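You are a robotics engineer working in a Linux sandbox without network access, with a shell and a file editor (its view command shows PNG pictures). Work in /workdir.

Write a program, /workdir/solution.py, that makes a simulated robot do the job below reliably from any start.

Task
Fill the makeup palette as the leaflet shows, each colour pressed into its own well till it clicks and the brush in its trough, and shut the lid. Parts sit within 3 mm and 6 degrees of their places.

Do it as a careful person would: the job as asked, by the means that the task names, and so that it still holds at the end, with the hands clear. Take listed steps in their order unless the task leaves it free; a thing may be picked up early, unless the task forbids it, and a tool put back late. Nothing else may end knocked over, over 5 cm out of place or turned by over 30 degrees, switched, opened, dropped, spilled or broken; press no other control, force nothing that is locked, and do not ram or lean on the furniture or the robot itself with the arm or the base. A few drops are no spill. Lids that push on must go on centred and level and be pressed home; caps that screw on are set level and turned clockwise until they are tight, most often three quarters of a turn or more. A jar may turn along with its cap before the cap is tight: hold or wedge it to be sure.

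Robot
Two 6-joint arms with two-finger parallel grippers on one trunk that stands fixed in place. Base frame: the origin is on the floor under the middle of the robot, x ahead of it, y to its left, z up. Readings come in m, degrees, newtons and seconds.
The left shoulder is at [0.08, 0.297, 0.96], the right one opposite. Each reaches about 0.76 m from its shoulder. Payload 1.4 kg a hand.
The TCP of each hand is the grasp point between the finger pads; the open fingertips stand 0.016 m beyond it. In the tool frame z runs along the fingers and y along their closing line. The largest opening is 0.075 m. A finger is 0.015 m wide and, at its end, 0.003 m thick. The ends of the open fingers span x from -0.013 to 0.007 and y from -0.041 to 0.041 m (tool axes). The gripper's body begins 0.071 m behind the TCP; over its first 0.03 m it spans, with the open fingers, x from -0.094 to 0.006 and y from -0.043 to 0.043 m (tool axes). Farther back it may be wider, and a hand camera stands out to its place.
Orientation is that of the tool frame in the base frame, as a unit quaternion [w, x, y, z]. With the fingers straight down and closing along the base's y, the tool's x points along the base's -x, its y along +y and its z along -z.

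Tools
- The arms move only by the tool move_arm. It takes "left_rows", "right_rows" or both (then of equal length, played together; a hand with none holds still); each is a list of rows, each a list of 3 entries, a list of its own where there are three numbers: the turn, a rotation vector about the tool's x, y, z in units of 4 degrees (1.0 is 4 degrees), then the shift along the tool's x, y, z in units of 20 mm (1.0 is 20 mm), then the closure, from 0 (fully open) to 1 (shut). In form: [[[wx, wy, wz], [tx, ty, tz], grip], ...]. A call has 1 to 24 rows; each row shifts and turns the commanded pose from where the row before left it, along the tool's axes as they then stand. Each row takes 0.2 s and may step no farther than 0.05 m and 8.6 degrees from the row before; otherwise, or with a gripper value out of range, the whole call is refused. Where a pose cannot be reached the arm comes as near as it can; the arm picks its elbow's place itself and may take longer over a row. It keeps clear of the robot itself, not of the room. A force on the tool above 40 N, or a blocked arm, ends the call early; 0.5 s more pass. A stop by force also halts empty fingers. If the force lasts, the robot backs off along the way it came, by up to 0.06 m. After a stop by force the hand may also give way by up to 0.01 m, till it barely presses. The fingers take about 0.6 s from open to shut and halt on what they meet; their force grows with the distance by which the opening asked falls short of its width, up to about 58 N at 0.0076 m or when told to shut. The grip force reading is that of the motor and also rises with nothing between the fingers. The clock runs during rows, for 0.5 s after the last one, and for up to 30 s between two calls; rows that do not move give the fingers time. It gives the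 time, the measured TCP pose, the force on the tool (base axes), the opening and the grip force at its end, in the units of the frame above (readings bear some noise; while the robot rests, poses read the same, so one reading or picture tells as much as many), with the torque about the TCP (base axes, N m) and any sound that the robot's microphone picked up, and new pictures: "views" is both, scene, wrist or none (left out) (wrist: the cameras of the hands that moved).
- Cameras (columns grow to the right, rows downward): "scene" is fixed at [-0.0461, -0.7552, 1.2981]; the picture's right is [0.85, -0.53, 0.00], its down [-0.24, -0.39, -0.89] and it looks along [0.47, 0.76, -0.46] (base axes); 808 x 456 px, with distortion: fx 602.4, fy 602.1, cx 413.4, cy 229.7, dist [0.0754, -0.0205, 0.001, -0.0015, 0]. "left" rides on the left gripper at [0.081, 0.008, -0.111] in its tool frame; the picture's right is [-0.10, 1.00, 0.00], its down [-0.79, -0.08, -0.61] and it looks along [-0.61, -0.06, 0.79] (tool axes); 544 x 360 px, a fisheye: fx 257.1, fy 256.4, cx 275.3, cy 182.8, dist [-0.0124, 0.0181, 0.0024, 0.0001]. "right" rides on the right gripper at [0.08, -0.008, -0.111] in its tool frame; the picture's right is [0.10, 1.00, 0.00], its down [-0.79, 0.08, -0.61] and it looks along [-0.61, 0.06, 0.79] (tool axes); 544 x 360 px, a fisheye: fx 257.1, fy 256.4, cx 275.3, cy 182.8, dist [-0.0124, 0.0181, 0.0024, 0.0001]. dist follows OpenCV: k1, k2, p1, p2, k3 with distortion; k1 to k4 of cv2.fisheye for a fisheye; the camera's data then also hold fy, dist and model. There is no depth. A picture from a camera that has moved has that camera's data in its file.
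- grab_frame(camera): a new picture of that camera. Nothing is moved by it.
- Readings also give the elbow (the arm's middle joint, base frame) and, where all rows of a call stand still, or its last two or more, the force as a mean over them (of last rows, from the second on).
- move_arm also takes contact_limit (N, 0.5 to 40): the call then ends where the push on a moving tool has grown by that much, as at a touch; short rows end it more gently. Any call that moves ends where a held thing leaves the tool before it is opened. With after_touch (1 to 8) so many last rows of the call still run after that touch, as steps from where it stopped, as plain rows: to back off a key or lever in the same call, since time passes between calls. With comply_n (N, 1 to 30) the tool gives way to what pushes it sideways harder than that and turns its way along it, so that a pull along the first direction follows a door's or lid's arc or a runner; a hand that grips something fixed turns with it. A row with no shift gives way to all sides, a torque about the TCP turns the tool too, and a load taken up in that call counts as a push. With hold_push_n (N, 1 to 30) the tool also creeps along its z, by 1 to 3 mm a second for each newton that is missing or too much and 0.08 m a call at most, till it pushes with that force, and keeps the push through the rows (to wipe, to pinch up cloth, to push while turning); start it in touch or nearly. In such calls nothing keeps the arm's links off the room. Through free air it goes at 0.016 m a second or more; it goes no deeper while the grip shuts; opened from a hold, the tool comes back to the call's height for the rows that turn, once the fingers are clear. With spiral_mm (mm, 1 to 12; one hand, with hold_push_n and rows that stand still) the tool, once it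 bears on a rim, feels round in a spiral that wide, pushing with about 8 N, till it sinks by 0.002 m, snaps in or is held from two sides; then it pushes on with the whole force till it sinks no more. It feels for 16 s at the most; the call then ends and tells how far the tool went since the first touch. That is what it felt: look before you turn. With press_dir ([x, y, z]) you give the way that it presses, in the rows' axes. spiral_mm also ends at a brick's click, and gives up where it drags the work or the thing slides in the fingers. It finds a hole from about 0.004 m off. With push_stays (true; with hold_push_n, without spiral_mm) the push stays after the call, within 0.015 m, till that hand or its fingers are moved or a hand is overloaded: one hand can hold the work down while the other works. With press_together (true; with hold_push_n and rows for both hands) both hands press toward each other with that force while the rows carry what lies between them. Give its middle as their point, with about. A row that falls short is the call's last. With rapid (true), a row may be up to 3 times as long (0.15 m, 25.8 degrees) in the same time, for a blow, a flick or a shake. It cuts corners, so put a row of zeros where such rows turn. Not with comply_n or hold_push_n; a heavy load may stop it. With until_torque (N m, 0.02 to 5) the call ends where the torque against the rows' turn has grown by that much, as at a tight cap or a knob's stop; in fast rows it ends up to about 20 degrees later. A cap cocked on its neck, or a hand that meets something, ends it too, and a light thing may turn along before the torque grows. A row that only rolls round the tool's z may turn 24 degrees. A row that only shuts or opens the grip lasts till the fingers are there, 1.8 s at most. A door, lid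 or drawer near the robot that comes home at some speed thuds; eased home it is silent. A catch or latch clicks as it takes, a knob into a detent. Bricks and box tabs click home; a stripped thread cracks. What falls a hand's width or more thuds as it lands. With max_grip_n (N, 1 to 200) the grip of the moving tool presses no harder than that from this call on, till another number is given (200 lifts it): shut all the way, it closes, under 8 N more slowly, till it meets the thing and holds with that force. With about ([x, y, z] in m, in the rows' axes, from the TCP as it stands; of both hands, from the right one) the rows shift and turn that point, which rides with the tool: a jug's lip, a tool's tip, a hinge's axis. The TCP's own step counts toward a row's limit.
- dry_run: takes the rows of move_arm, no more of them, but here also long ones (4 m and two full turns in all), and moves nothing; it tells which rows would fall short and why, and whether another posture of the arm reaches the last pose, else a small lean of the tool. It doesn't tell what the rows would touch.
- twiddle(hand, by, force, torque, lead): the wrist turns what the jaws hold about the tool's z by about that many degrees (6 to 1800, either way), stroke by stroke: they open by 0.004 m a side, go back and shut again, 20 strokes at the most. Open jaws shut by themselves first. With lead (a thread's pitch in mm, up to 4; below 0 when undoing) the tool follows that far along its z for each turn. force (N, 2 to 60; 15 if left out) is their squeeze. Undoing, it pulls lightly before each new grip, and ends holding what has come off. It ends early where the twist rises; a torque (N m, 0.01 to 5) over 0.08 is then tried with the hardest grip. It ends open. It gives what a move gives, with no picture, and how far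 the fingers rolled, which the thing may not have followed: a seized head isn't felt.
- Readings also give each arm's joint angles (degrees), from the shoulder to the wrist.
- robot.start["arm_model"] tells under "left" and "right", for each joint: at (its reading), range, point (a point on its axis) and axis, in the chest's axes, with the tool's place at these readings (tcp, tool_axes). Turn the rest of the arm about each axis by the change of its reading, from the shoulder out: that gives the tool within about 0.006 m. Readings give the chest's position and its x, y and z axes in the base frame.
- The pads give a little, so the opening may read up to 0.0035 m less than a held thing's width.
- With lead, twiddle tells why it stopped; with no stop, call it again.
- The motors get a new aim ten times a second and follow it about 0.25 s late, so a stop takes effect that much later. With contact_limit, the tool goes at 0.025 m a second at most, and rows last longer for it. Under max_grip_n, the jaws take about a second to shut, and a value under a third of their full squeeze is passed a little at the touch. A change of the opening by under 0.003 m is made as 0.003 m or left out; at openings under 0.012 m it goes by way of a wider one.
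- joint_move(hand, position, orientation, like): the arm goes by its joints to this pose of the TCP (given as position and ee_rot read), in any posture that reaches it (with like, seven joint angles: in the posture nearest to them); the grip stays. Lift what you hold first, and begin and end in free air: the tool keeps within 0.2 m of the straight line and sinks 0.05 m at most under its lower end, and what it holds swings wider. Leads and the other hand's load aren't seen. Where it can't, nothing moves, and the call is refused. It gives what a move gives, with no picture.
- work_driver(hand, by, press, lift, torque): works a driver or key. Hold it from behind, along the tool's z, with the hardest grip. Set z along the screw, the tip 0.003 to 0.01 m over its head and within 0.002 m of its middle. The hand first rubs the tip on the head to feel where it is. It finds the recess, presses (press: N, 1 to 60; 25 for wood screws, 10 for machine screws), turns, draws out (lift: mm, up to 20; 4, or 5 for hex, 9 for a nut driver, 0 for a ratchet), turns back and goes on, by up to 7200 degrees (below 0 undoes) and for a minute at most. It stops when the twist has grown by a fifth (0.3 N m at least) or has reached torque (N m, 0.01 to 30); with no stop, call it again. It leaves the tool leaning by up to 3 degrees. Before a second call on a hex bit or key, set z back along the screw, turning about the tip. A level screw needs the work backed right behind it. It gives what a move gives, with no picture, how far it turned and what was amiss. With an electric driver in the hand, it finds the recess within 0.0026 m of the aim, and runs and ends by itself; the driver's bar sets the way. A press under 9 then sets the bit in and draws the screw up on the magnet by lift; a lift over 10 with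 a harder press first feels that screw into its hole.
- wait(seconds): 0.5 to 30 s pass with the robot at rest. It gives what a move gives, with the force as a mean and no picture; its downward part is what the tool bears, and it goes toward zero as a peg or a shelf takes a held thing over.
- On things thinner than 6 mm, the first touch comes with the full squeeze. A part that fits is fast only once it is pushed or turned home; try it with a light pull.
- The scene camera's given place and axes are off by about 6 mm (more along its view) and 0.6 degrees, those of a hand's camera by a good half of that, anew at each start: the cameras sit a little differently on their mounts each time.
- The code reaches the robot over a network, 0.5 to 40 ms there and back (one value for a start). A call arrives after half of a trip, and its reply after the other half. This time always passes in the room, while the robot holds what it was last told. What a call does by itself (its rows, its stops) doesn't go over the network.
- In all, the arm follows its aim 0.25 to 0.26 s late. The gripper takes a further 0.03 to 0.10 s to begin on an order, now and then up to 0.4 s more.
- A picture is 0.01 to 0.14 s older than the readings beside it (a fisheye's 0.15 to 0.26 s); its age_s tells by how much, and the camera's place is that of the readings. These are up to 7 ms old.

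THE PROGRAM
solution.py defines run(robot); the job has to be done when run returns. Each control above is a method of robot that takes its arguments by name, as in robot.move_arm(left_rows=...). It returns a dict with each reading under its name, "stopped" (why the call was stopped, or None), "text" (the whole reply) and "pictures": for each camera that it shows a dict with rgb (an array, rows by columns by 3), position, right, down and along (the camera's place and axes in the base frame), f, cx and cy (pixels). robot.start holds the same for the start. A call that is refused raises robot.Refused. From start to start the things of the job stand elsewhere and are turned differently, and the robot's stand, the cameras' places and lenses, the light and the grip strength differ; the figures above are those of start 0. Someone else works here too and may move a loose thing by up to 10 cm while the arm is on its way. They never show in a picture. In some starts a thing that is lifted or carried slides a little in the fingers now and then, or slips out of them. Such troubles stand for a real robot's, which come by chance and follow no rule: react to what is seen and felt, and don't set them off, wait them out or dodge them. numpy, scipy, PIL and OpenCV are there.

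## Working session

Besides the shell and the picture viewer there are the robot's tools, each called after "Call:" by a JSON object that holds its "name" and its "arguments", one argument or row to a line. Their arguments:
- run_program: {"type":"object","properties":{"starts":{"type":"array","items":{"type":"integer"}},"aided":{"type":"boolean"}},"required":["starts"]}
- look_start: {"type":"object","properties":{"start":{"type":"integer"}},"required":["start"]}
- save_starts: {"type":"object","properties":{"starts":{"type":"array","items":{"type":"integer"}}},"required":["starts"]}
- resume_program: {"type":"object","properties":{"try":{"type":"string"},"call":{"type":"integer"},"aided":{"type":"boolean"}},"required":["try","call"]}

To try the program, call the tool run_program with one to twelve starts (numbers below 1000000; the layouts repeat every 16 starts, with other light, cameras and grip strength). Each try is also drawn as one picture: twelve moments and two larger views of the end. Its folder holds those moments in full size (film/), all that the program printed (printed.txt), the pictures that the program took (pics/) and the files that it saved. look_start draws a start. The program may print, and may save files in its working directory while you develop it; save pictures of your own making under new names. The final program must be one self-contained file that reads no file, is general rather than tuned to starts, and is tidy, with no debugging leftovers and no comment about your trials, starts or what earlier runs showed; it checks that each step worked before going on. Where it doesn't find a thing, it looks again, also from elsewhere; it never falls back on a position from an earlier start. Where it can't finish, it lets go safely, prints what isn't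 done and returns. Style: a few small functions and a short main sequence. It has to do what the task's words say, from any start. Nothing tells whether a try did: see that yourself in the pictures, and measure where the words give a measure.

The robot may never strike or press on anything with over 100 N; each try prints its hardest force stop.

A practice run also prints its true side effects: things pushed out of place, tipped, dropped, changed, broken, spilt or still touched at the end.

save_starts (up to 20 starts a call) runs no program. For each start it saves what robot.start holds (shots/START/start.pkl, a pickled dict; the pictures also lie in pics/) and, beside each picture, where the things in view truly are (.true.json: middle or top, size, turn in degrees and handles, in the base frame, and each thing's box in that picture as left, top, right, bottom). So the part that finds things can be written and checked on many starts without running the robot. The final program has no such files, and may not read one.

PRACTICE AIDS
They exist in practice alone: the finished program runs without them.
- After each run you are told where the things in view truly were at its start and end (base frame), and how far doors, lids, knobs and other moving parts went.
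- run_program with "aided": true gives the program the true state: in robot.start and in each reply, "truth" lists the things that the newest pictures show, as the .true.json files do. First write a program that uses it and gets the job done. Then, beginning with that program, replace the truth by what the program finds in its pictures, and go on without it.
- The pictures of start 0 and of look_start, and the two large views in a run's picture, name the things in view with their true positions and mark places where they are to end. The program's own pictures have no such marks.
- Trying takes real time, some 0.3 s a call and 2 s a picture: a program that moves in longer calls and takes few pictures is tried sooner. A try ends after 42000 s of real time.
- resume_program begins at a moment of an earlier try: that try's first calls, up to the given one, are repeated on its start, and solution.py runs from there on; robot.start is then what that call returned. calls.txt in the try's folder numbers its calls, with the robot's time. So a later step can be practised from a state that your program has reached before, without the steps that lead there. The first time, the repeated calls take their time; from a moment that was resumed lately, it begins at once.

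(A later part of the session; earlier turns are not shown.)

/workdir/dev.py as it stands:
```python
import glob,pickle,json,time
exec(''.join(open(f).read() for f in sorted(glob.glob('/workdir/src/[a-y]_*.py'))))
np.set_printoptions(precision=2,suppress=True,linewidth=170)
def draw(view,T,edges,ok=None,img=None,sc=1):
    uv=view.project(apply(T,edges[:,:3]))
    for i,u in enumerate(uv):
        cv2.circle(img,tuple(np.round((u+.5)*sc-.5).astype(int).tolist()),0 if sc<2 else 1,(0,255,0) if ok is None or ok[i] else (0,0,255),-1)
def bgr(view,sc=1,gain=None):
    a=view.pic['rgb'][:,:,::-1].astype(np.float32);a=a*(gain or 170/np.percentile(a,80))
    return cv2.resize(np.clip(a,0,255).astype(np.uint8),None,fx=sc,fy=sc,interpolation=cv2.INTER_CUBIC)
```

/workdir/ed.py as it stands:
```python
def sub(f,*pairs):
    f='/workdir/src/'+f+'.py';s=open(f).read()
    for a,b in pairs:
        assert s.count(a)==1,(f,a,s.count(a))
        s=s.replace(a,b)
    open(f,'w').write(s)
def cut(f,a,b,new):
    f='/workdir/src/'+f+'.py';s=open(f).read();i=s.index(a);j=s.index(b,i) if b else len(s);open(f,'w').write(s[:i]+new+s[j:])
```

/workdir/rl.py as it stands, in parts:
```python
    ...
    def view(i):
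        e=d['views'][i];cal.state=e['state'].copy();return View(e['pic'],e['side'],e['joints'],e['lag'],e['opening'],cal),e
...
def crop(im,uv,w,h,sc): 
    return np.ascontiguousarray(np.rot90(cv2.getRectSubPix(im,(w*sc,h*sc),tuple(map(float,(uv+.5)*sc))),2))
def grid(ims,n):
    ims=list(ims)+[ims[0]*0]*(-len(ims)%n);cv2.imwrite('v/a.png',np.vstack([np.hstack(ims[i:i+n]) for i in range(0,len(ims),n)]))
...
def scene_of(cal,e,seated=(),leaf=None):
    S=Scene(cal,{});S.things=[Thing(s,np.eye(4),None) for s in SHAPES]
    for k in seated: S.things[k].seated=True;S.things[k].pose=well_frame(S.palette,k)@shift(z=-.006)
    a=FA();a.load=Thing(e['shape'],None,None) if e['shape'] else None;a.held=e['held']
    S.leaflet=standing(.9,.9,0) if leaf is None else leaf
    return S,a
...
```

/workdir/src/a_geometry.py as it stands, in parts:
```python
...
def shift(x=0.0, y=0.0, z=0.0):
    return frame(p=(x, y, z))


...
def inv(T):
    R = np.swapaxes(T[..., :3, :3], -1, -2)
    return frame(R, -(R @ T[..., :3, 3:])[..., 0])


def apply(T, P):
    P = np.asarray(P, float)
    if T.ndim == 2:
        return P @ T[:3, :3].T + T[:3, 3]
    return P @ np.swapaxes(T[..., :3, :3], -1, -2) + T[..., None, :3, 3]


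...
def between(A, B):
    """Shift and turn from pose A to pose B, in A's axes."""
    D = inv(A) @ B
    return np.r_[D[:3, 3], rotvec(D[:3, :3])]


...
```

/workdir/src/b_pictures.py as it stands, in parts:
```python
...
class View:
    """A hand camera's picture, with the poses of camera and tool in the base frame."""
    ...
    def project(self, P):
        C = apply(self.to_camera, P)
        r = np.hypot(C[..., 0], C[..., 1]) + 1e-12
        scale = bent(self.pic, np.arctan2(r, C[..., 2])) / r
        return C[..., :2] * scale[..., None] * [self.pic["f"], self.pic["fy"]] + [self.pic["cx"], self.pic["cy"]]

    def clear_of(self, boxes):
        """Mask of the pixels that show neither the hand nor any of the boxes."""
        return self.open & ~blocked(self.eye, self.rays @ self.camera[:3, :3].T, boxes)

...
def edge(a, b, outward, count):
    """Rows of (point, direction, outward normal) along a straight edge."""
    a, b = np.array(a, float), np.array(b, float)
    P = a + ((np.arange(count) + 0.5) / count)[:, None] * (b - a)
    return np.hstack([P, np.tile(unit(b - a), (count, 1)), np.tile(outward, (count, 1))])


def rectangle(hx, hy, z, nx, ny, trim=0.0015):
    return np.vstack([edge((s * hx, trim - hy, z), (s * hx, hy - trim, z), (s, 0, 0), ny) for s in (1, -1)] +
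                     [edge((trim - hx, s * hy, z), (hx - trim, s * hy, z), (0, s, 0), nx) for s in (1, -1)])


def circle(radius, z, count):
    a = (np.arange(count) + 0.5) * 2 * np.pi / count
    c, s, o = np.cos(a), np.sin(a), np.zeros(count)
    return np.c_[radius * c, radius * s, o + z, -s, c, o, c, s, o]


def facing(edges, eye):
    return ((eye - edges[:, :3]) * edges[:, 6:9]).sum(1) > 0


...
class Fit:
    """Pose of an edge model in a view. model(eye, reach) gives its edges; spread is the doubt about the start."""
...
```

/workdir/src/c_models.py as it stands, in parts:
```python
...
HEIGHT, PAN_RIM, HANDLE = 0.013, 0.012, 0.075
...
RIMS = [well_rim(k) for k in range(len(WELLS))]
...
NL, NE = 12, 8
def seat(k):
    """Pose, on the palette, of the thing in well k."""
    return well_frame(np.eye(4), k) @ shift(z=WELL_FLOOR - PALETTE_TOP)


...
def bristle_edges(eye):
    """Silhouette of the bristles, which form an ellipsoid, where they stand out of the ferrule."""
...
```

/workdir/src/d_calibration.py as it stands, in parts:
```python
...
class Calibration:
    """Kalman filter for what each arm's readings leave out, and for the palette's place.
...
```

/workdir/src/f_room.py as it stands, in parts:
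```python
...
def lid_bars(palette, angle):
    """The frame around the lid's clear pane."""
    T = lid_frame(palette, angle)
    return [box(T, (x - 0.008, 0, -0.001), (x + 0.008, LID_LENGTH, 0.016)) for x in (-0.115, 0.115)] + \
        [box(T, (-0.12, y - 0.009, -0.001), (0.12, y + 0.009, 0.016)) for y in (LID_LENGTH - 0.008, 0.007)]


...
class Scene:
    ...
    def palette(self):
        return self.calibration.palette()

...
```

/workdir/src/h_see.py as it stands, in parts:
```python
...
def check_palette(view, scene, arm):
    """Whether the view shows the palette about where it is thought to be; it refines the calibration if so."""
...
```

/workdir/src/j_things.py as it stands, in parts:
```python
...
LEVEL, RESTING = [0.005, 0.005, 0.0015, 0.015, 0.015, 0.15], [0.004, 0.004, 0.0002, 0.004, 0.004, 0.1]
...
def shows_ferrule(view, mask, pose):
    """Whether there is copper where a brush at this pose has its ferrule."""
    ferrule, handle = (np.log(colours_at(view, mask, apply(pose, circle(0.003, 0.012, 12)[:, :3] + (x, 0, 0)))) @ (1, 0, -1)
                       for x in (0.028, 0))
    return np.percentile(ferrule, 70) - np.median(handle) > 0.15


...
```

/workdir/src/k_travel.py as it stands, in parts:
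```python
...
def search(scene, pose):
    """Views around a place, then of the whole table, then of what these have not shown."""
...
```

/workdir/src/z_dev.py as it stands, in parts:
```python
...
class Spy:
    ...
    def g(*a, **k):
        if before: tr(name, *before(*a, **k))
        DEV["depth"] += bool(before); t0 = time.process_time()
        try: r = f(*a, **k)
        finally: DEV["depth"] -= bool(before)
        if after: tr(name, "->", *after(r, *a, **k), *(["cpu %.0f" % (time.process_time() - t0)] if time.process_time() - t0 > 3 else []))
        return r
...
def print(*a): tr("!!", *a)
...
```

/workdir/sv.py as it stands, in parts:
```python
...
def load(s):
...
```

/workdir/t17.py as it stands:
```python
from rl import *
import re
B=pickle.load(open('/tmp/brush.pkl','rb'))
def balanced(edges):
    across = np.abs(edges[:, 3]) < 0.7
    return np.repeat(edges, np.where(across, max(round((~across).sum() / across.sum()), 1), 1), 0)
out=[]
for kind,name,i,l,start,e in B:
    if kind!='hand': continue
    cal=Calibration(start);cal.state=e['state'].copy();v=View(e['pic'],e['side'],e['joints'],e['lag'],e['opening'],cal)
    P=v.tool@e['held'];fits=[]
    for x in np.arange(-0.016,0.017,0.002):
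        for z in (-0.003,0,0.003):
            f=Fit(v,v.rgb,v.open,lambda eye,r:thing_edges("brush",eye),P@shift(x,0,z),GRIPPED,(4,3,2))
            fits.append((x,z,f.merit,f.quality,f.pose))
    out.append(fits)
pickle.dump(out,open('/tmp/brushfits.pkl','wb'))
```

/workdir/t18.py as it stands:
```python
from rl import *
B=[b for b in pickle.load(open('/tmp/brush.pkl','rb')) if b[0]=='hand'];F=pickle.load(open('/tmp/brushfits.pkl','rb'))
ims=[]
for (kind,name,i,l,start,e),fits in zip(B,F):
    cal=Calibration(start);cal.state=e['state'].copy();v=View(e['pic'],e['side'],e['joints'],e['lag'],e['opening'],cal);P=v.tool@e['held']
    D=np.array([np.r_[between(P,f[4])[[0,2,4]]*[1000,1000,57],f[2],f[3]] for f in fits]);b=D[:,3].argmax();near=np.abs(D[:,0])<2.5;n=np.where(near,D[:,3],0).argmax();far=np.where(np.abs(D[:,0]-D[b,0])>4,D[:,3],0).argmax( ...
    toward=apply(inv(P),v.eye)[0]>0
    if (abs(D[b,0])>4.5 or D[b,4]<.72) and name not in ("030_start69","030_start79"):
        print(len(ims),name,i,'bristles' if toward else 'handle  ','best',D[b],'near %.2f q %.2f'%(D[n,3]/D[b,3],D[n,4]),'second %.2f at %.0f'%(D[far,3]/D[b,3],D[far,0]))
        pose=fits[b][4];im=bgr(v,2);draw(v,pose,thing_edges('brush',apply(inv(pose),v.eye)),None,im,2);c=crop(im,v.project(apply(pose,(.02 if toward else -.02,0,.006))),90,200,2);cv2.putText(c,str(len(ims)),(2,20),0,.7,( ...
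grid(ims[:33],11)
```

View /workdir/v/a.png

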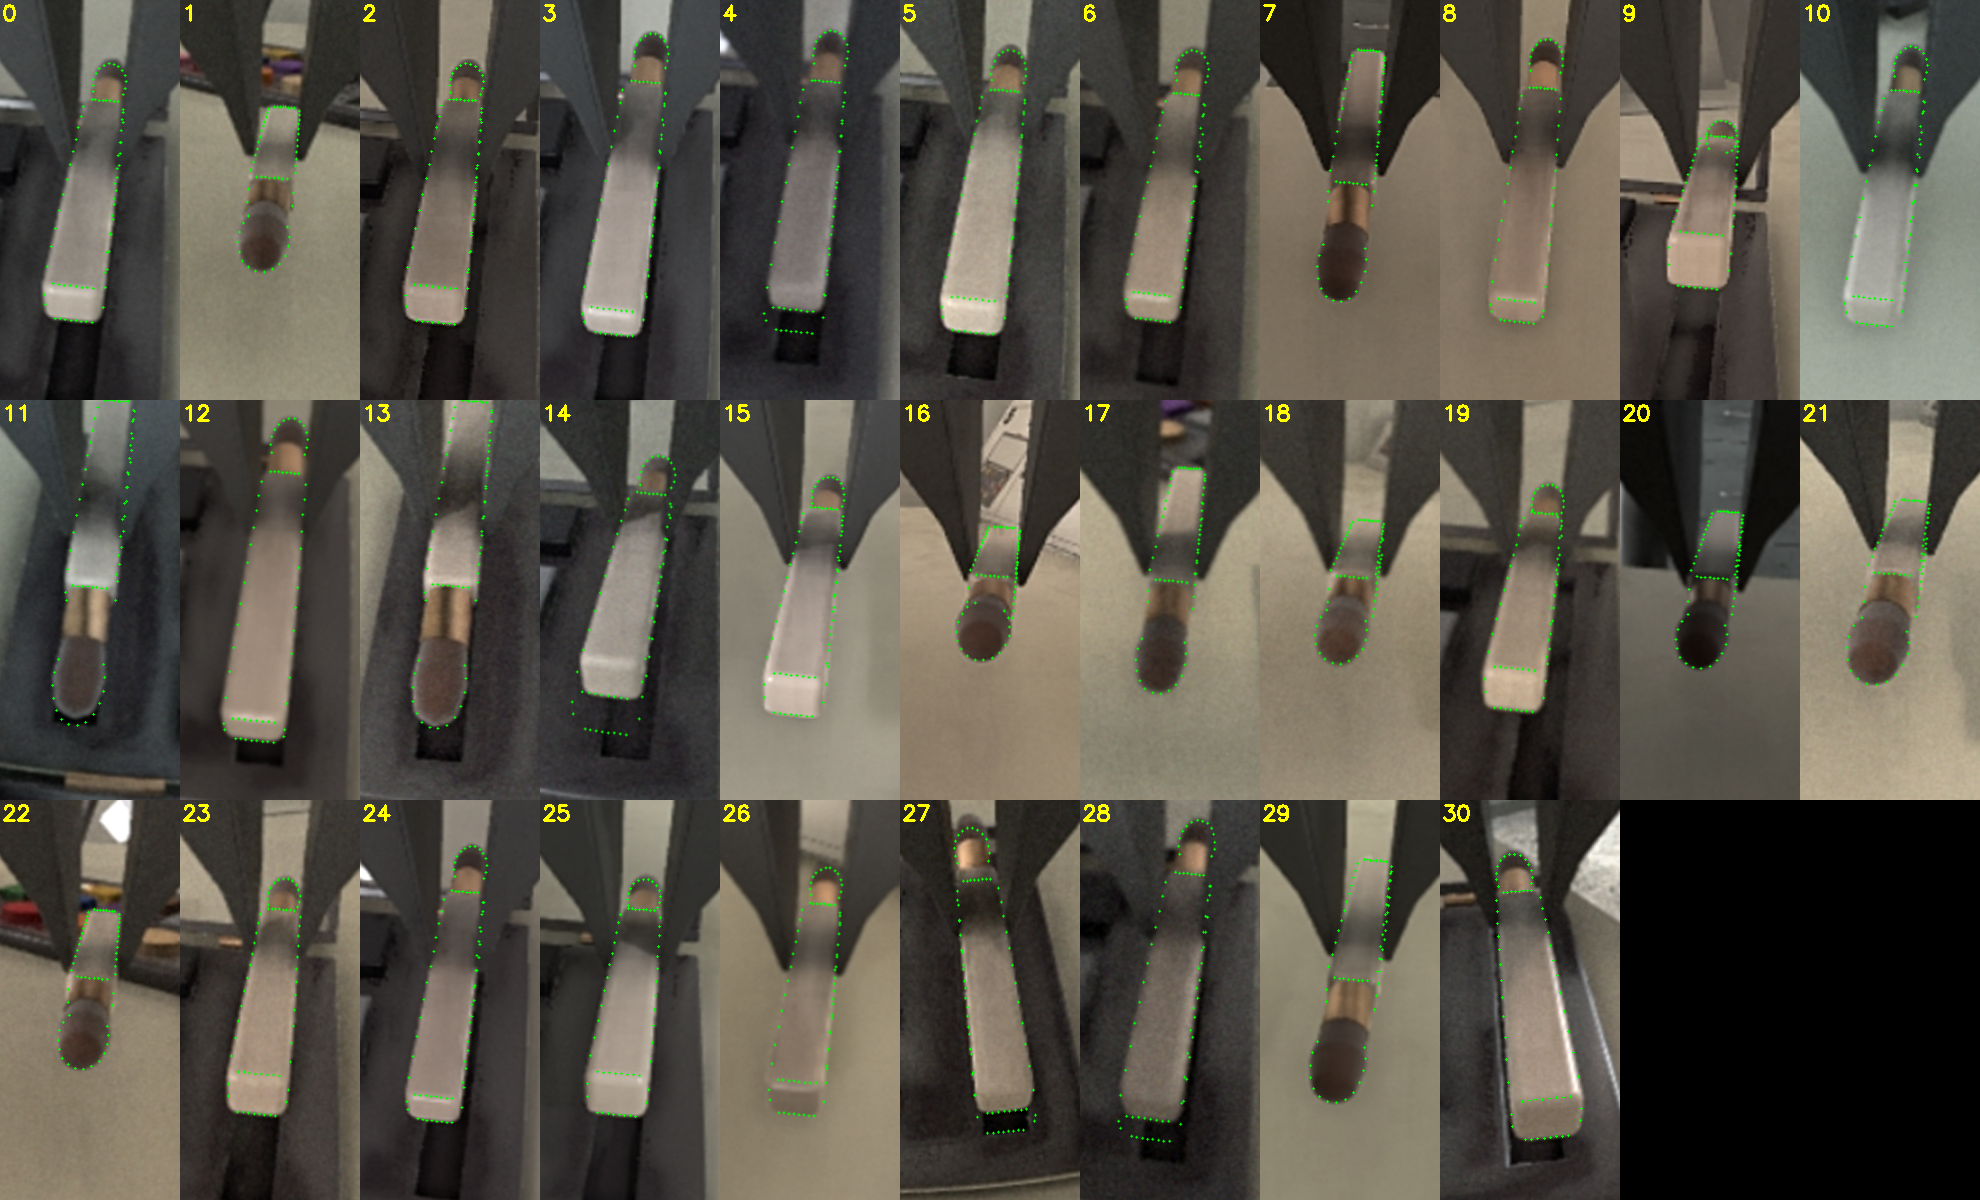

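```bash
cd /workdir; export OMP_NUM_THREADS=1 OPENBLAS_NUM_THREADS=1; sed -n 38,100p src/c_models.py; ls /tmp/brush.pkl; cat t3.py
```

```text
    return rim


RIMS = [well_rim(k) for k in range(len(WELLS))]
BRISTLES, BRISTLES_HALF = np.array([0.043, 0, 0.0065]), np.array([0.011, 0.006, 0.006])


NL, NE = 12, 8


def seat(k):
    """Pose, on the palette, of the thing in well k."""
    return well_frame(np.eye(4), k) @ shift(z=WELL_FLOOR - PALETTE_TOP)


def palette_edges(eye, empty, inner):
    """The outline but for its hinge side; with inner also the empty wells' rims and the far edges of the pans."""
    outline = rectangle(0.1192, 0.0715, PALETTE_TOP, 46, 28, 0.003)
    outline[facing(outline, eye), 2] = 0
    parts, full = [outline[outline[:, 7] < 0.5]] + [RIMS[k] for k in empty if inner], np.setdiff1d(range(12), empty)
    for k in full[:12 * inner]:
        top = rectangle(0.0138, 0.0138, 0, 4, 4) if SHAPES[k] == "square" else circle(0.0148, 0, 16)
        top[:, :3] += (*WELLS[k], WELL_FLOOR + PAN_RIM)
        parts.append(top[~facing(top, eye)] * np.repeat([1, 1, -1], 3))
    edges = np.vstack(parts)
    pans = [(seat(k) @ shift(z=HEIGHT / 2), np.array([0.0135, 0.0135, 0.0055])) for k in full]
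    return edges[~blocked(eye, edges[:, :3] - eye, pans, 0.97)]


def bristle_edges(eye):
    """Silhouette of the bristles, which form an ellipsoid, where they stand out of the ferrule."""
    toward = (eye - BRISTLES) / BRISTLES_HALF
    distance, first = np.linalg.norm(toward), unit(np.cross((0, 1, 0), toward))
    axes = np.array([first, np.cross(toward / distance, first), toward / distance]) * BRISTLES_HALF
    points, along, outward = np.swapaxes(circle(1, 1 / distance, 20).reshape(-1, 3, 3) @ axes, 0, 1)
    return np.hstack([points + BRISTLES, unit(along), unit(outward)])[points[:, 0] > -0.005]


def thing_edges(shape, eye):
    """A thing's silhouette, and the edges between its top and the sides in view."""
    (hx, hy), middle = np.subtract(HALF[shape], 0.0002), np.zeros(9)
    height, counts, bristles = PAN_RIM, (8, 8), []
    if shape == "brush":
        height, counts, bristles = HEIGHT, (NL, NE), [bristle_edges(eye)]
        hx, middle[0] = HANDLE / 2, HANDLE / 2 - hx
    eye = eye - middle[:3]
    top, foot = (circle(hx, z, 32) if shape == "round" else rectangle(hx, hy, z, *counts) for z in (height, 0))
    behind_ferrule = (foot[:, 6] > 0.5) & (shape == "brush")
    parts = [top, foot[facing(foot, eye) & ~behind_ferrule]]
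    for sx, sy in itertools.product((-1, 1), repeat=2):
        if shape != "round" and (sx * eye[0] > hx) != (sy * eye[1] > hy):
            parts.append(edge((sx * hx, sy * hy, 0.003), (sx * hx, sy * hy, height - 0.002), (sx, sy, 0), 2))
    return np.vstack([part + middle for part in parts] + bristles)


def finger_edges(opening):
    """The fingers' outline as their own camera sees it, in the tool frame."""
    w = opening / 2
    return np.vstack([part for s in (1, -1) for part in (
        edge((0.007, s * (w + 0.002), 0.013), (0.007, s * (w + 0.0055), -0.006), (0, s, 0), 12),
        edge((0.007, s * (w + 0.0117), -0.025), (0.007, s * (w + 0.0221), -0.05), (0, s, 0), 12),
        edge((-0.0097, s * w, 0.012), (-0.0317, s * w, -0.02), (0, -s, 0), 14),
        edge((0.007, s * (w + 0.0005), 0.013), (0.007, s * (w + 0.002), 0.013), (0, 0, 1), 2))])
/tmp/brush.pkl
# offline survey regression on cached surveys (t9.py)
from t8 import *
from multiprocessing import Pool
REF=np.array([[119,120,125],[102,84,44],[58,42,35],[30,30,34],[43,68,48],[33,51,93],[57,40,80],[71,73,83],[113,73,93],[87,33,37],[112,66,39],[102,89,77]],float)
def job(f):
    S,V,T,out=pickle.load(open(f,'rb'))
    S.table_hue={side:table_hue([v for v in V if v.side==side],S) for side in SIDES}
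    best=sorted((one for view in V for one in read_leaflet(view,S)),key=lambda one:-one[0])[:3];col=np.median([c for _,c in best],0)
    things=merge([t for v in V for t in sightings(v,S)])
    near=lambda th:min(np.linalg.norm(th.pose[:2,3]-t['centre'][:2]) for t in T)<.03
    w=sorted(th.weight for th in things if near(th));fa=[th.weight for th in things if not near(th)]
    A=assign([t for t in things if t.weight>.3],col)
    return f[8:-4],len(V),len(w),'true min',np.round(w[:4],2),'false max',np.round(fa[:3],2),A is not None and (all(near(t) for t in A),'%.2f'%contrast_between(np.array([t.colour for t in A[:12]]),REF).max()),''.join(sorted(t.shape[0] for t in things if near(t)))
with Pool(2) as p:
    for r in p.imap(job,sorted(glob.glob('/tmp/sv_0*%s.pkl'%(sys.argv[1] if sys.argv[1:] else '')))): print(*r,flush=True)
```

```bash
cd /workdir; export OMP_NUM_THREADS=1 OPENBLAS_NUM_THREADS=1; cat > /tmp/e.py <<'E'
from ed import *
sub('c_models',('NL, NE = 12, 8\n\n\n',''))
cut('c_models','def thing_edges','def finger_edges','''def block_edges(hx, hy, height, counts, eye):
    top, foot = (rectangle(hx, hy, z, *counts) for z in (height, 0))
    uprights = [edge((sx * hx, sy * hy, 0.003), (sx * hx, sy * hy, height - 0.002), (sx, sy, 0), 2)
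                for sx, sy in itertools.product((-1, 1), repeat=2) if (sx * eye[0] > hx) != (sy * eye[1] > hy)]
    return np.vstack([top, foot[facing(foot, eye)], *uprights])


def handle_edges(eye):
    """The ends count as much as the sides, but for the edge under the ferrule and the faint one atop the butt."""
    middle = np.r_[HANDLE / 2 - 0.0548, np.zeros(8)]
    edges = block_edges(HANDLE / 2, 0.0063, HEIGHT, (12, 8), eye - middle[:3]) + middle
    hidden = (edges[:, 6] > 0) & (edges[:, 2] == 0)
    faint = (edges[:, 6] < 0) & (edges[:, 2] == HEIGHT) & facing(edges, eye) & (np.arange(len(edges)) % 3 > 0)
    return edges[~hidden & ~faint]


def thing_edges(shape, eye):
    """A thing's silhouette, and the edges between its top and the sides in view."""
    if shape == "brush":
        return np.vstack([handle_edges(eye), bristle_edges(eye)])
    if shape == "square":
        return block_edges(0.0138, 0.0138, PAN_RIM, (8, 8), eye)
    top, foot = (circle(0.0148, z, 32) for z in (PAN_RIM, 0))
    return np.vstack([top, foot[facing(foot, eye)]])


''')
E
python /tmp/e.py; python t17.py; python t18.py | cut -c1-120
cat > t20.py <<'E'
import glob,re
for f in sorted(glob.glob('runs/02[3-9]*/trace.txt')+glob.glob('runs/0[3-9]*/trace.txt')):
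    k=None;s='';ph=False
    for l in open(f):
        w=l.split()
        if len(w)<4: continue
        if w[2]=='set_in': k=int(w[3]);ph=False
        if w[2]=='press_home': k=int(w[3]);ph=True
        if w[2]=='fill': tilt=w[6]
        if w[2]=='shut_lid': break
        if k==12 and w[2]=='ease_in' and w[3]=='->':
            v=[float(x) for x in re.search(r'\[(.*?)\]',l).group(1).split()];s+=' %s(%.1f %.1f z%.1f p%.1f)'%(w[4][0],v[0],v[1],v[2],v[4])
        if k==12 and ph and w[2]=='touch':
            v=[float(x) for x in re.search(r'\[(.*?)\]',l).group(1).split()];s+=' | %.1f F%s'%(v[2],w[-1][:-1])
    if s: print(f[5:-10].replace('_start',' '),s[:150])
E
python t20.py
```

```text
0 023_start38 61 handle   best [4.55 0.22 1.76 0.33 0.93] near 0.82 q 0.82 second 0.88 at -17
1 023_start53 94 bristles best [-7.67 -6.16  0.7   0.31  0.86] near 0.69 q 0.61 second 0.69 at 1
2 023_start55 72 handle   best [ 9.65 -1.56  0.56  0.33  0.93] near 0.87 q 0.83 second 0.87 at 1
3 026_start54 61 handle   best [5.29 1.48 1.1  0.34 0.95] near 0.73 q 0.74 second 0.75 at 12
4 027_start60 103 handle   best [-5.4  -0.25  1.31  0.33  0.92] near 0.76 q 0.75 second 0.93 at -12
5 028_start65 57 handle   best [4.83 3.33 1.13 0.33 0.93] near 0.86 q 0.88 second 0.86 at -1
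6 028_start69 107 bristles best [-6.06 -2.73  1.6   0.32  0.9 ] near 0.81 q 0.73 second 0.74 at -15
7 028_start69 110 handle   best [ 4.64 -0.44  0.06  0.28  0.87] near 0.78 q 0.76 second 0.71 at 10
8 028_start69 113 handle   best [ 6.31  2.29 -0.01  0.35  0.97] near 0.71 q 0.69 second 0.93 at 11
9 028_start74 61 handle   best [6.11 3.23 0.56 0.24 0.87] near 0.80 q 0.66 second 0.80 at 0
10 028_start74 64 bristles best [ 6.25  3.87 -1.04  0.32  0.92] near 0.84 q 0.81 second 0.84 at 2
11 028_start81 57 handle   best [-4.55 -1.34 -1.26  0.34  0.95] near 0.76 q 0.74 second 0.88 at -12
12 029_start67 51 bristles best [ 1.8  -0.76 -0.45  0.27  0.71] near 1.00 q 0.71 second 0.76 at 17
13 030_start78 79 handle   best [ 5.55  2.64 -1.78  0.32  0.91] near 0.82 q 0.78 second 0.84 at -7
14 031_start69 92 bristles best [-10.18   0.99   0.85   0.29   0.85] near 0.59 q 0.55 second 0.93 at -4
15 031_start92 72 bristles best [-12.97  -3.99   1.73   0.34   0.93] near 0.52 q 0.54 second 0.88 at -9
16 032_start133 116 bristles best [-11.64  -1.33  -0.96   0.22   0.71] near 0.62 q 0.54 second 0.98 at -7
17 032_start149 97 bristles best [-13.64   2.94   1.34   0.31   0.83] near 0.44 q 0.38 second 0.86 at -9
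18 032_start165 112 bristles best [ 4.83 -3.3  -2.1   0.25  0.79] near 0.88 q 0.69 second 0.76 at -0
19 033_start213 86 bristles best [-14.78  -3.37   2.18   0.33   0.9 ] near 0.69 q 0.61 second 0.91 at -10
20 033_start213 89 handle   best [ 5.12 -1.36  0.22  0.34  0.97] near 0.78 q 0.84 second 0.78 at -6
21 033_start215 80 handle   best [7.22 1.   0.25 0.36 1.  ] near 0.75 q 0.77 second 0.75 at -14
22 034_start216 60 handle   best [ 5.4  -0.68  0.53  0.33  0.95] near 0.72 q 0.71 second 0.83 at -19
23 034_start218 60 handle   best [12.64 -2.17 -0.59  0.19  0.79] near 0.69 q 0.53 second 0.84 at 5
24 034_start219 59 handle   best [-5.4   5.13 -0.8   0.29  0.82] near 0.97 q 0.76 second 0.97 at -1
25 034_start220 71 bristles best [-4.8  -3.03  0.4   0.29  0.94] near 0.88 q 0.81 second 0.49 at 3
26 034_start223 68 handle   best [-9.42 -2.15  0.5   0.34  0.93] near 0.81 q 0.82 second 0.94 at -14
023 33  T(-3.1 -0.8 z-4.9 p0.7) | 0.3 F4.8 | 3.6 F6.4
023 35  T(-1.9 -1.7 z-5.5 p-0.4) | 1.2 F7.2 | 5.6 F4.3
023 38  T(-6.1 -1.3 z-4.7 p0.9) | 0.8 F3.2 | 7.9 F4.5
023 40  T(-6.7 -1.1 z-5.2 p0.6) | 0.1 F1.7 | 6.0 F5.6
023 53  T(-4.7 -0.1 z-3.6 p1.2) | 3.7 F2.6 | 6.5 F3.4
023 55  T(-8.5 1.5 z-6.3 p1.2) | 1.1 F3.2 | 5.1 F5.5
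026 54  T(-4.8 1.1 z-5.4 p0.6) | 0.0 F2.9 | 6.3 F7.1
026 57  T(-0.3 -1.0 z-5.1 p-0.3) | 0.5 F5.8 | 3.9 F5.3
026 58  F(-4.0 5.2 z-1.1 p0.7) T(-2.1 -0.6 z-5.4 p0.4) | 1.1 F3.7 | 4.5 F5.5
026 61  T(-1.0 -0.4 z-5.9 p-0.3) | 3.7 F4.9 | 4.1 F4.8
026 62  T(-2.8 0.1 z-6.4 p-0.3) | 0.4 F6.6 | 5.7 F9.6
026 63  T(1.0 -1.2 z-5.8 p0.4) | 1.3 F6.7 | 5.9 F7.2
027 59  T(-5.1 -1.5 z-5.3 p0.7) | 0.4 F4.8 | 5.9 F10.2
027 60  T(-4.4 0.5 z-5.2 p1.0) | 0.8 F5.3 | 6.1 F5.5
027 64  T(-4.8 -0.3 z-5.2 p0.7) | 1.4 F3.6 | 6.3 F5.0
027 66  T(-3.3 -0.4 z-4.2 p0.9) | 0.4 F5.4 | 7.5 F4.9
027 68  T(-3.2 -2.5 z-5.5 p-0.1) | 1.2 F2.9 | 4.6 F6.4
028 65  T(-8.6 -0.2 z-5.1 p1.4) | -1.1 F5.3 | 4.2 F7.2
028 69  T(-6.2 0.1 z-5.4 p0.8) | 0.3 F4.7 | 5.9 F5.1
028 74  T(-2.1 0.9 z-6.1 p0.6) | -1.2 F6.8 | 5.2 F5.3
028 77  T(-2.5 -1.0 z-5.6 p-0.4) | 3.7 F5.0 | 6.1 F5.6
028 81  T(-1.0 -1.9 z-4.4 p0.3) | 0.3 F5.4 | 6.2 F8.1
029 67  T(-2.1 -0.7 z-3.4 p0.6) | 2.0 F4.6 | 6.7 F4.3
029 70  T(-6.6 1.0 z-4.5 p1.3) | 0.5 F4.3 | 7.2 F4.1
029 71  T(-3.0 0.4 z-6.1 p0.6) | 1.4 F4.9 | 5.2 F6.5
029 72  T(-4.2 0.5 z-6.0 p0.6) | 0.3 F3.5 | 5.0 F6.7
029 76  T(-5.4 -1.9 z-6.8 p1.0) | 0.3 F2.5 | 9.0 F4.3
030 73  T(-0.5 -0.1 z-4.4 p-0.2) | 0.9 F4.8 | 5.0 F5.9
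030 75  T(-2.7 1.0 z-4.5 p0.9) | 0.0 F5.6 | 4.7 F8.6
030 78  T(-2.8 -2.4 z-5.7 p1.1) | 1.4 F4.8 | 4.6 F7.4
030 79  T(-5.7 0.5 z-3.0 p1.0) | 3.7 F6.1 | 4.1 F2.7 | 10.9 F6.7 | 11.1 F6.2 | 11.2 F5.4 | 10.9 F7.1 | 10.9 F6.5 | 10.5 F6.8 | 10.8 F5.7 | 10.8 F6.8 | 11.2 F
031 69  F(0.2 0.2 z-1.3 p-0.2) T(-0.7 -0.5 z-4.0 p-0.3) | 0.1 F3.5 | -0.2 F3.6 | 5.6 F4.2
031 79  T(-1.0 -0.5 z-4.9 p-0.1) | 0.8 F6.0 | 5.4 F8.4
031 92  T(-2.5 -1.1 z-5.3 p1.0) | 1.9 F3.8 | 8.1 F5.2
031 95  T(-1.7 0.6 z-5.7 p0.5) | 0.8 F5.9 | 5.8 F4.9
032 117  T(0.6 0.7 z-4.0 p-0.0) | 0.4 F4.3 | 5.9 F6.0
032 133  T(-2.8 -1.7 z-4.3 p0.5) | 0.7 F3.5 | 5.4 F7.2
032 149  T(-2.2 1.1 z-6.5 p0.9) | 0.7 F3.8 | 5.5 F7.3
032 165  T(-2.0 -1.0 z-5.4 p0.1) | 0.7 F3.5 | 6.8 F6.2
033 208  T(-3.1 0.7 z-5.2 p0.5) | 1.9 F2.3 | 6.8 F7.1
033 209  T(-3.9 -2.7 z-5.3 p0.5) | 0.6 F2.6 | 6.5 F7.2
033 210  T(-6.4 0.3 z-3.7 p0.9) | -0.0 F4.8 | 6.5 F7.6
033 211  T(-0.2 -1.2 z-5.4 p-0.4) | 1.9 F5.6 | 6.2 F6.3
033 212  T(-3.5 0.2 z-5.0 p0.6) | 1.1 F5.6 | 6.7 F8.3
033 213  T(-5.9 0.2 z-6.4 p1.4) | 1.0 F5.0 | 5.8 F5.8
033 214  T(-2.0 0.1 z-5.3 p0.5) | 0.9 F4.8 | 6.8 F5.1
033 215  T(-4.8 1.6 z-5.0 p0.6) | 1.1 F3.4 | 5.8 F6.2
034 216  T(1.8 -0.7 z-3.8 p0.2) | 1.4 F5.1 | 6.0 F7.8
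034 217  T(-1.5 -0.8 z-4.0 p-0.1) | 0.9 F4.8 | 4.6 F6.8
034 218  T(-0.7 -0.3 z-4.9 p0.6) | 3.0 F4.6 | 6.8 F6.1
034 219  T(-3.1 -1.8 z-5.4 p0.6) | 1.0 F8.4 | 6.3 F7.7
034 220  T(-3.9 -1.3 z-3.9 p1.4) | 1.9 F1.5 | 6.4 F7.4
034 221  T(0.5 -1.4 z-5.3 p-0.2) | 4.4 F4.8 | 6.9 F7.1
034 222  T(-2.9 -0.6 z-4.9 p0.4) | 0.6 F5.2 | 6.0 F5.7
034 223  T(-3.7 -0.2 z-3.3 p0.2) | 3.1 F9.7 | 12.7 F8.5 | 12.6 F9.6 | 12.4 F8.9 | 12.4 F8.6 | 12.6 F9.2 | 12.8 F8.2 | 12.3 F8.5 | 12.5 F8.5 | 12.5 F9.8 | 12.8
```

```bash
cd /workdir; export OMP_NUM_THREADS=1 OPENBLAS_NUM_THREADS=1; cat > t21.py <<'E'
from rl import *
B=pickle.load(open('/tmp/brush.pkl','rb'));ims=[]
def top_edges(eye,reach):
    e=thing_edges('brush',eye);return e[e[:,2]>0.001]
for kind,name,i,l,start,e in B:
    if kind!='well': continue
    cal=Calibration(start);cal.state=e['state'].copy();v=View(e['pic'],e['side'],e['joints'],e['lag'],e['opening'],cal)
    S,a=scene_of(cal,e,range(13))
    a.calibration=cal;a.side=e['side'];ok=check_palette(v,S,a)
    place,mask=S.palette@seat(12),v.clear_of(lid_bars(S.palette,S.lid))
    F=[Fit(v,v.rgb,mask,top_edges,place@shift(x),LEVEL,(4,3,2)) for x in np.arange(-.016,.017,.004)]
    f=max(F,key=lambda f:f.merit);d=between(place,f.pose)*[1000,1000,1000,57,57,57];eye=apply(inv(place),v.eye)
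    alt=max([g.merit for g in F if abs(between(f.pose,g.pose)[0])>.003])/f.merit
    odd=abs(d[0])>2.4 or f.quality<.72 or abs(d[1])>2
    print(name[:3],name[9:],i,int(ok),np.round(d,1),'q%.2f s%.2f alt%.2f'%(f.quality,f.seen.mean(),alt),np.round(eye*100).astype(int),int(shows_ferrule(v,mask,f.pose)),'<<<'*int(odd))
    if odd:
        im=bgr(v,3);draw(v,f.pose,f.edges,f.matched,im,3);draw(v,S.palette,RIMS[12],np.zeros(99),im,3);ims.append(crop(im,v.project(apply(place,(0,0,.013))),160,160,3))
grid(ims[:12],4)
E
python t21.py; cat src/h_see.py | sed -n 1,105p | grep -n "def check_palette" -A22
```

```text
023 33 63 1 [-1.9 -0.4  1.3  0.6 -0.7 -0. ] q0.96 s1.00 alt0.73 [-3 -2 24] 1 
023 35 55 1 [-0.4 -1.7  0.7  0.6  1.   1.1] q0.95 s1.00 alt0.70 [  7 -11  22] 1 
023 38 62 1 [-1.3  0.9  1.   0.4 -0.4  0.1] q0.94 s1.00 alt0.83 [-7 15 18] 1 
023 40 57 0 [-7.5 -0.7  0.7  0.3 -1.1  0.1] q0.94 s1.00 alt0.73 [-11  15  21] 1 <<<
023 53 98 1 [-2.3  0.2  1.  -0.1 -1.2 -0. ] q0.94 s1.00 alt0.78 [-11  15  20] 1 
023 55 73 1 [ 3.1 -0.8 -0.3 -0.3 -1.8 -0.9] q1.00 s1.00 alt0.76 [-11  -5  19] 1 <<<
026 54 62 1 [ 3.  -1.1  0.1 -0.2 -1.8 -0.8] q1.00 s1.00 alt0.74 [-13  -7  20] 1 <<<
026 57 57 1 [-1.2 -2.6  0.3  0.7 -0.1 -0.1] q0.88 s1.00 alt0.86 [ -6 -11  19] 1 <<<
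026 58 79 1 [-0.3 -2.2  0.2 -0.1  1.   0.3] q0.93 s1.00 alt0.73 [  9 -11  21] 1 <<<
026 61 75 1 [ 1.1 -2.3  1.  -0.1  0.6  0.7] q0.96 s1.00 alt0.66 [ 3 -9 22] 1 <<<
026 62 71 1 [-1.1 -2.4  1.2  0.4 -0.6  0.6] q1.00 s1.00 alt0.67 [ -2 -13  20] 1 <<<
026 63 62 1 [-0.8 -1.9  0.9  0.7 -0.9 -0.8] q1.00 s1.00 alt0.63 [-2 -8 20] 1 
027 59 65 1 [-1.4  2.1  3.   0.2 -0.   0.2] q0.89 s1.00 alt0.77 [-3 12 20] 1 <<<
027 60 104 1 [-3.5 -2.3  1.6 -0.2 -1.6 -1.8] q0.94 s1.00 alt0.79 [-10  -9  21] 1 <<<
027 64 54 1 [-1.2  1.6  1.4  0.4 -0.7  0.4] q0.83 s1.00 alt0.91 [-7 13 20] 1 
027 66 64 1 [ 0.9  1.3  2.1  0.6 -0.2  0.5] q0.85 s1.00 alt0.99 [-8 10 19] 1 
027 68 60 1 [-0.9  1.7  2.1  0.6 -0.1  0.4] q0.95 s1.00 alt0.78 [-2 14 21] 1 
028 65 58 1 [-1.7 -2.  -0.2  0.1 -0.7 -0.3] q0.96 s1.00 alt0.76 [-10 -14  20] 1 
028 69 114 1 [-1.6 -0.4 -0.4  0.  -1.  -0.1] q1.00 s1.00 alt0.95 [-14  12  19] 1 
028 74 65 1 [-0.9  0.1  0.6 -0.1  1.1 -1. ] q0.93 s1.00 alt0.74 [ 7 12 23] 1 
028 77 73 1 [-2.2 -0.5  0.2  0.3 -0.6  0.4] q1.00 s1.00 alt0.96 [-12  -3  20] 1 
028 81 58 1 [-0.  -2.4 -0.1  0.4 -0.4 -0. ] q0.94 s1.00 alt0.80 [ -7 -10  19] 1 <<<
029 67 52 1 [-0.2 -0.8  0.3  0.7  0.5  0.4] q0.96 s1.00 alt0.78 [13 -3 19] 1 
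029 70 60 1 [-0.9 -2.1  2.   0.1 -1.7 -1.5] q0.98 s1.00 alt0.73 [-11 -10  19] 1 <<<
029 71 90 1 [-0.3  1.3  1.4 -0.1 -0.5 -0.1] q0.87 s1.00 alt0.83 [-9 15 20] 1 
029 72 67 1 [-1.9 -0.1  1.2 -0.3 -1.  -0.3] q0.98 s1.00 alt0.71 [-9  5 21] 1 
029 76 92 1 [-0.1  2.1  1.8 -0.2  0.2  0.3] q0.91 s1.00 alt0.77 [ 4 17 19] 1 <<<
030 73 58 0 [ 1.2 -0.7 -0.5 -0.8 -0.1 -2.3] q0.53 s1.00 alt0.97 [  2 -13  19] 0 <<<
030 73 59 1 [-1.  -2.2 -0.4  0.2  0.2 -0.4] q0.91 s1.00 alt0.75 [ -2 -14  18] 1 <<<
030 75 60 1 [ 0.8 -2.7  1.4  0.1 -0.1  0. ] q0.93 s1.00 alt0.70 [  2 -12  19] 1 <<<
030 78 80 1 [-0.7 -2.4  1.3  0.1 -0.1  0.4] q0.98 s1.00 alt0.68 [ -2 -11  21] 1 <<<
030 79 98 1 [ 0.3 -1.7  0.8 -0.2  0.4 -1.3] q0.89 s1.00 alt0.70 [ -3 -11  24] 0 
031 69 132 1 [-2.  -0.4 -0.6  0.2 -1.2 -0.1] q1.00 s1.00 alt0.72 [-17  13  22] 1 
031 79 69 1 [ 0.8 -1.9  0.9  0.2 -0.7  0.1] q0.98 s1.00 alt0.68 [-4 -8 22] 1 
031 92 76 1 [-0.1  1.7  1.8 -0.1 -0.8 -0.2] q0.88 s1.00 alt0.78 [-9 13 19] 1 
031 95 101 1 [-1.2 -1.1 -1.1 -0.5  0.2  0.2] q0.90 s1.00 alt0.88 [ -8 -13  20] 1 
032 117 127 1 [ 1.6  2.7  1.5  0.3 -1.2  1.6] q0.87 s1.00 alt0.82 [-8 16 18] 1 <<<
032 133 123 1 [ 0.7  2.7  2.3  0.3 -1.5  2. ] q0.98 s1.00 alt0.68 [-5 18 19] 1 <<<
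032 149 104 1 [-3.5 -0.1  1.1 -0.2 -0.6 -0.3] q0.98 s1.00 alt0.77 [-24   4  21] 1 <<<
032 165 119 1 [ 1.4 -0.5  0.4  0.1 -1.5  0. ] q0.98 s1.00 alt0.73 [-10  10  22] 1 
033 208 56 1 [-2.8  0.3  0.7 -0.1 -1.  -0.6] q1.00 s1.00 alt0.96 [-16   4  20] 1 <<<
033 209 58 1 [-2.  -1.6 -0.   0.1 -1.5 -0.6] q0.98 s1.00 alt0.75 [-15  -6  19] 1 
033 210 58 1 [ 0.1 -1.3 -0.1  0.  -1.2 -0.2] q0.98 s1.00 alt0.79 [-18   6  18] 1 
033 211 54 1 [-0.8 -1.7  0.9 -0.   0.1  0.3] q0.95 s1.00 alt0.71 [-3 -9 22] 1 
033 212 64 1 [-2.  -1.4  0.1  0.  -1.7 -0. ] q1.00 s1.00 alt0.73 [-15  -7  19] 1 
033 213 90 1 [-1.8 -0.1 -0.2 -0.2 -1.5 -0.2] q0.96 s1.00 alt0.98 [-18   4  19] 1 
033 214 60 1 [-1.2 -0.5 -0.   0.5 -1.  -0.7] q0.92 s1.00 alt0.79 [-14  11  19] 1 
033 215 81 1 [ 2.1  0.9  0.4  0.5 -0.6  0.3] q0.87 s1.00 alt0.90 [-10  12  21] 1 
034 216 61 1 [ 2.9 -1.9 -0.1  0.3 -0.3 -0.1] q0.98 s1.00 alt0.75 [ -5 -12  20] 1 <<<
034 217 55 1 [-0.5 -4.7  2.2  0.9 -1.3  0.4] q0.96 s1.00 alt0.75 [-8 -9 21] 1 <<<
034 218 64 1 [-1.2 -1.6  1.   0.4 -0.1 -0.2] q0.86 s1.00 alt0.79 [ -1 -11  21] 1 
034 219 60 1 [-0.1 -1.8  2.3  0.7  0.4 -0.1] q0.86 s1.00 alt0.70 [ 3 -6 23] 1 
034 220 75 1 [ 1.4 -0.6 -0.2 -0.2 -1.7 -0.2] q0.98 s1.00 alt0.71 [-15  -7  20] 1 
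034 221 57 1 [-0.6 -2.  -0.5  0.4  1.   1. ] q0.86 s1.00 alt0.80 [  6 -14  19] 1 <<<
034 222 71 1 [-1.8 -1.   1.7  0.3 -0.7 -0.4] q0.98 s1.00 alt0.79 [-10  -6  23] 1 
034 223 69 1 [-13.2  -0.6   3.2   0.6   1.1   1.2] q0.88 s1.00 alt0.67 [-1 -5 24] 1 <<<
034 223 70 1 [-13.5  -0.3   1.5   0.5   0.3   0.2] q0.96 s1.00 alt0.82 [-9 -7 20] 1 <<<
52:def check_palette(view, scene, arm):
53-    """Whether the view shows the palette about where it is thought to be; it refines the calibration if so."""
54-    mask = palette_mask(view, scene, arm)
55-    fit = max((fit_palette(view, scene.palette, scene.empty, mask, kind) for kind in ("close", "level")),
56-              key=lambda fit: fit.quality)
57-    for spread in (0, 0.006)[:2 * fit.good]:
58-        scene.calibration.palette_moved(scene.palette, spread)
59-        if scene.calibration.see_palette(fit):
60-            view.place(scene.calibration)
61-            return True
62-    return False
63-
64-
65-def need_palette(view, scene, arm):
66-    scene.palette_lost = not check_palette(view, scene, arm)
67-    if scene.palette_lost:
68-        raise Trouble("the palette has moved")
69-
70-
71-def search_palette(view, empty):
72-    """The best fit of the palette to the darkest patch of its size."""
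73-    top = Map(view, TABLE + PALETTE_TOP, 0.004, view.open)
74-    grey = top.rgb.mean(2)
```

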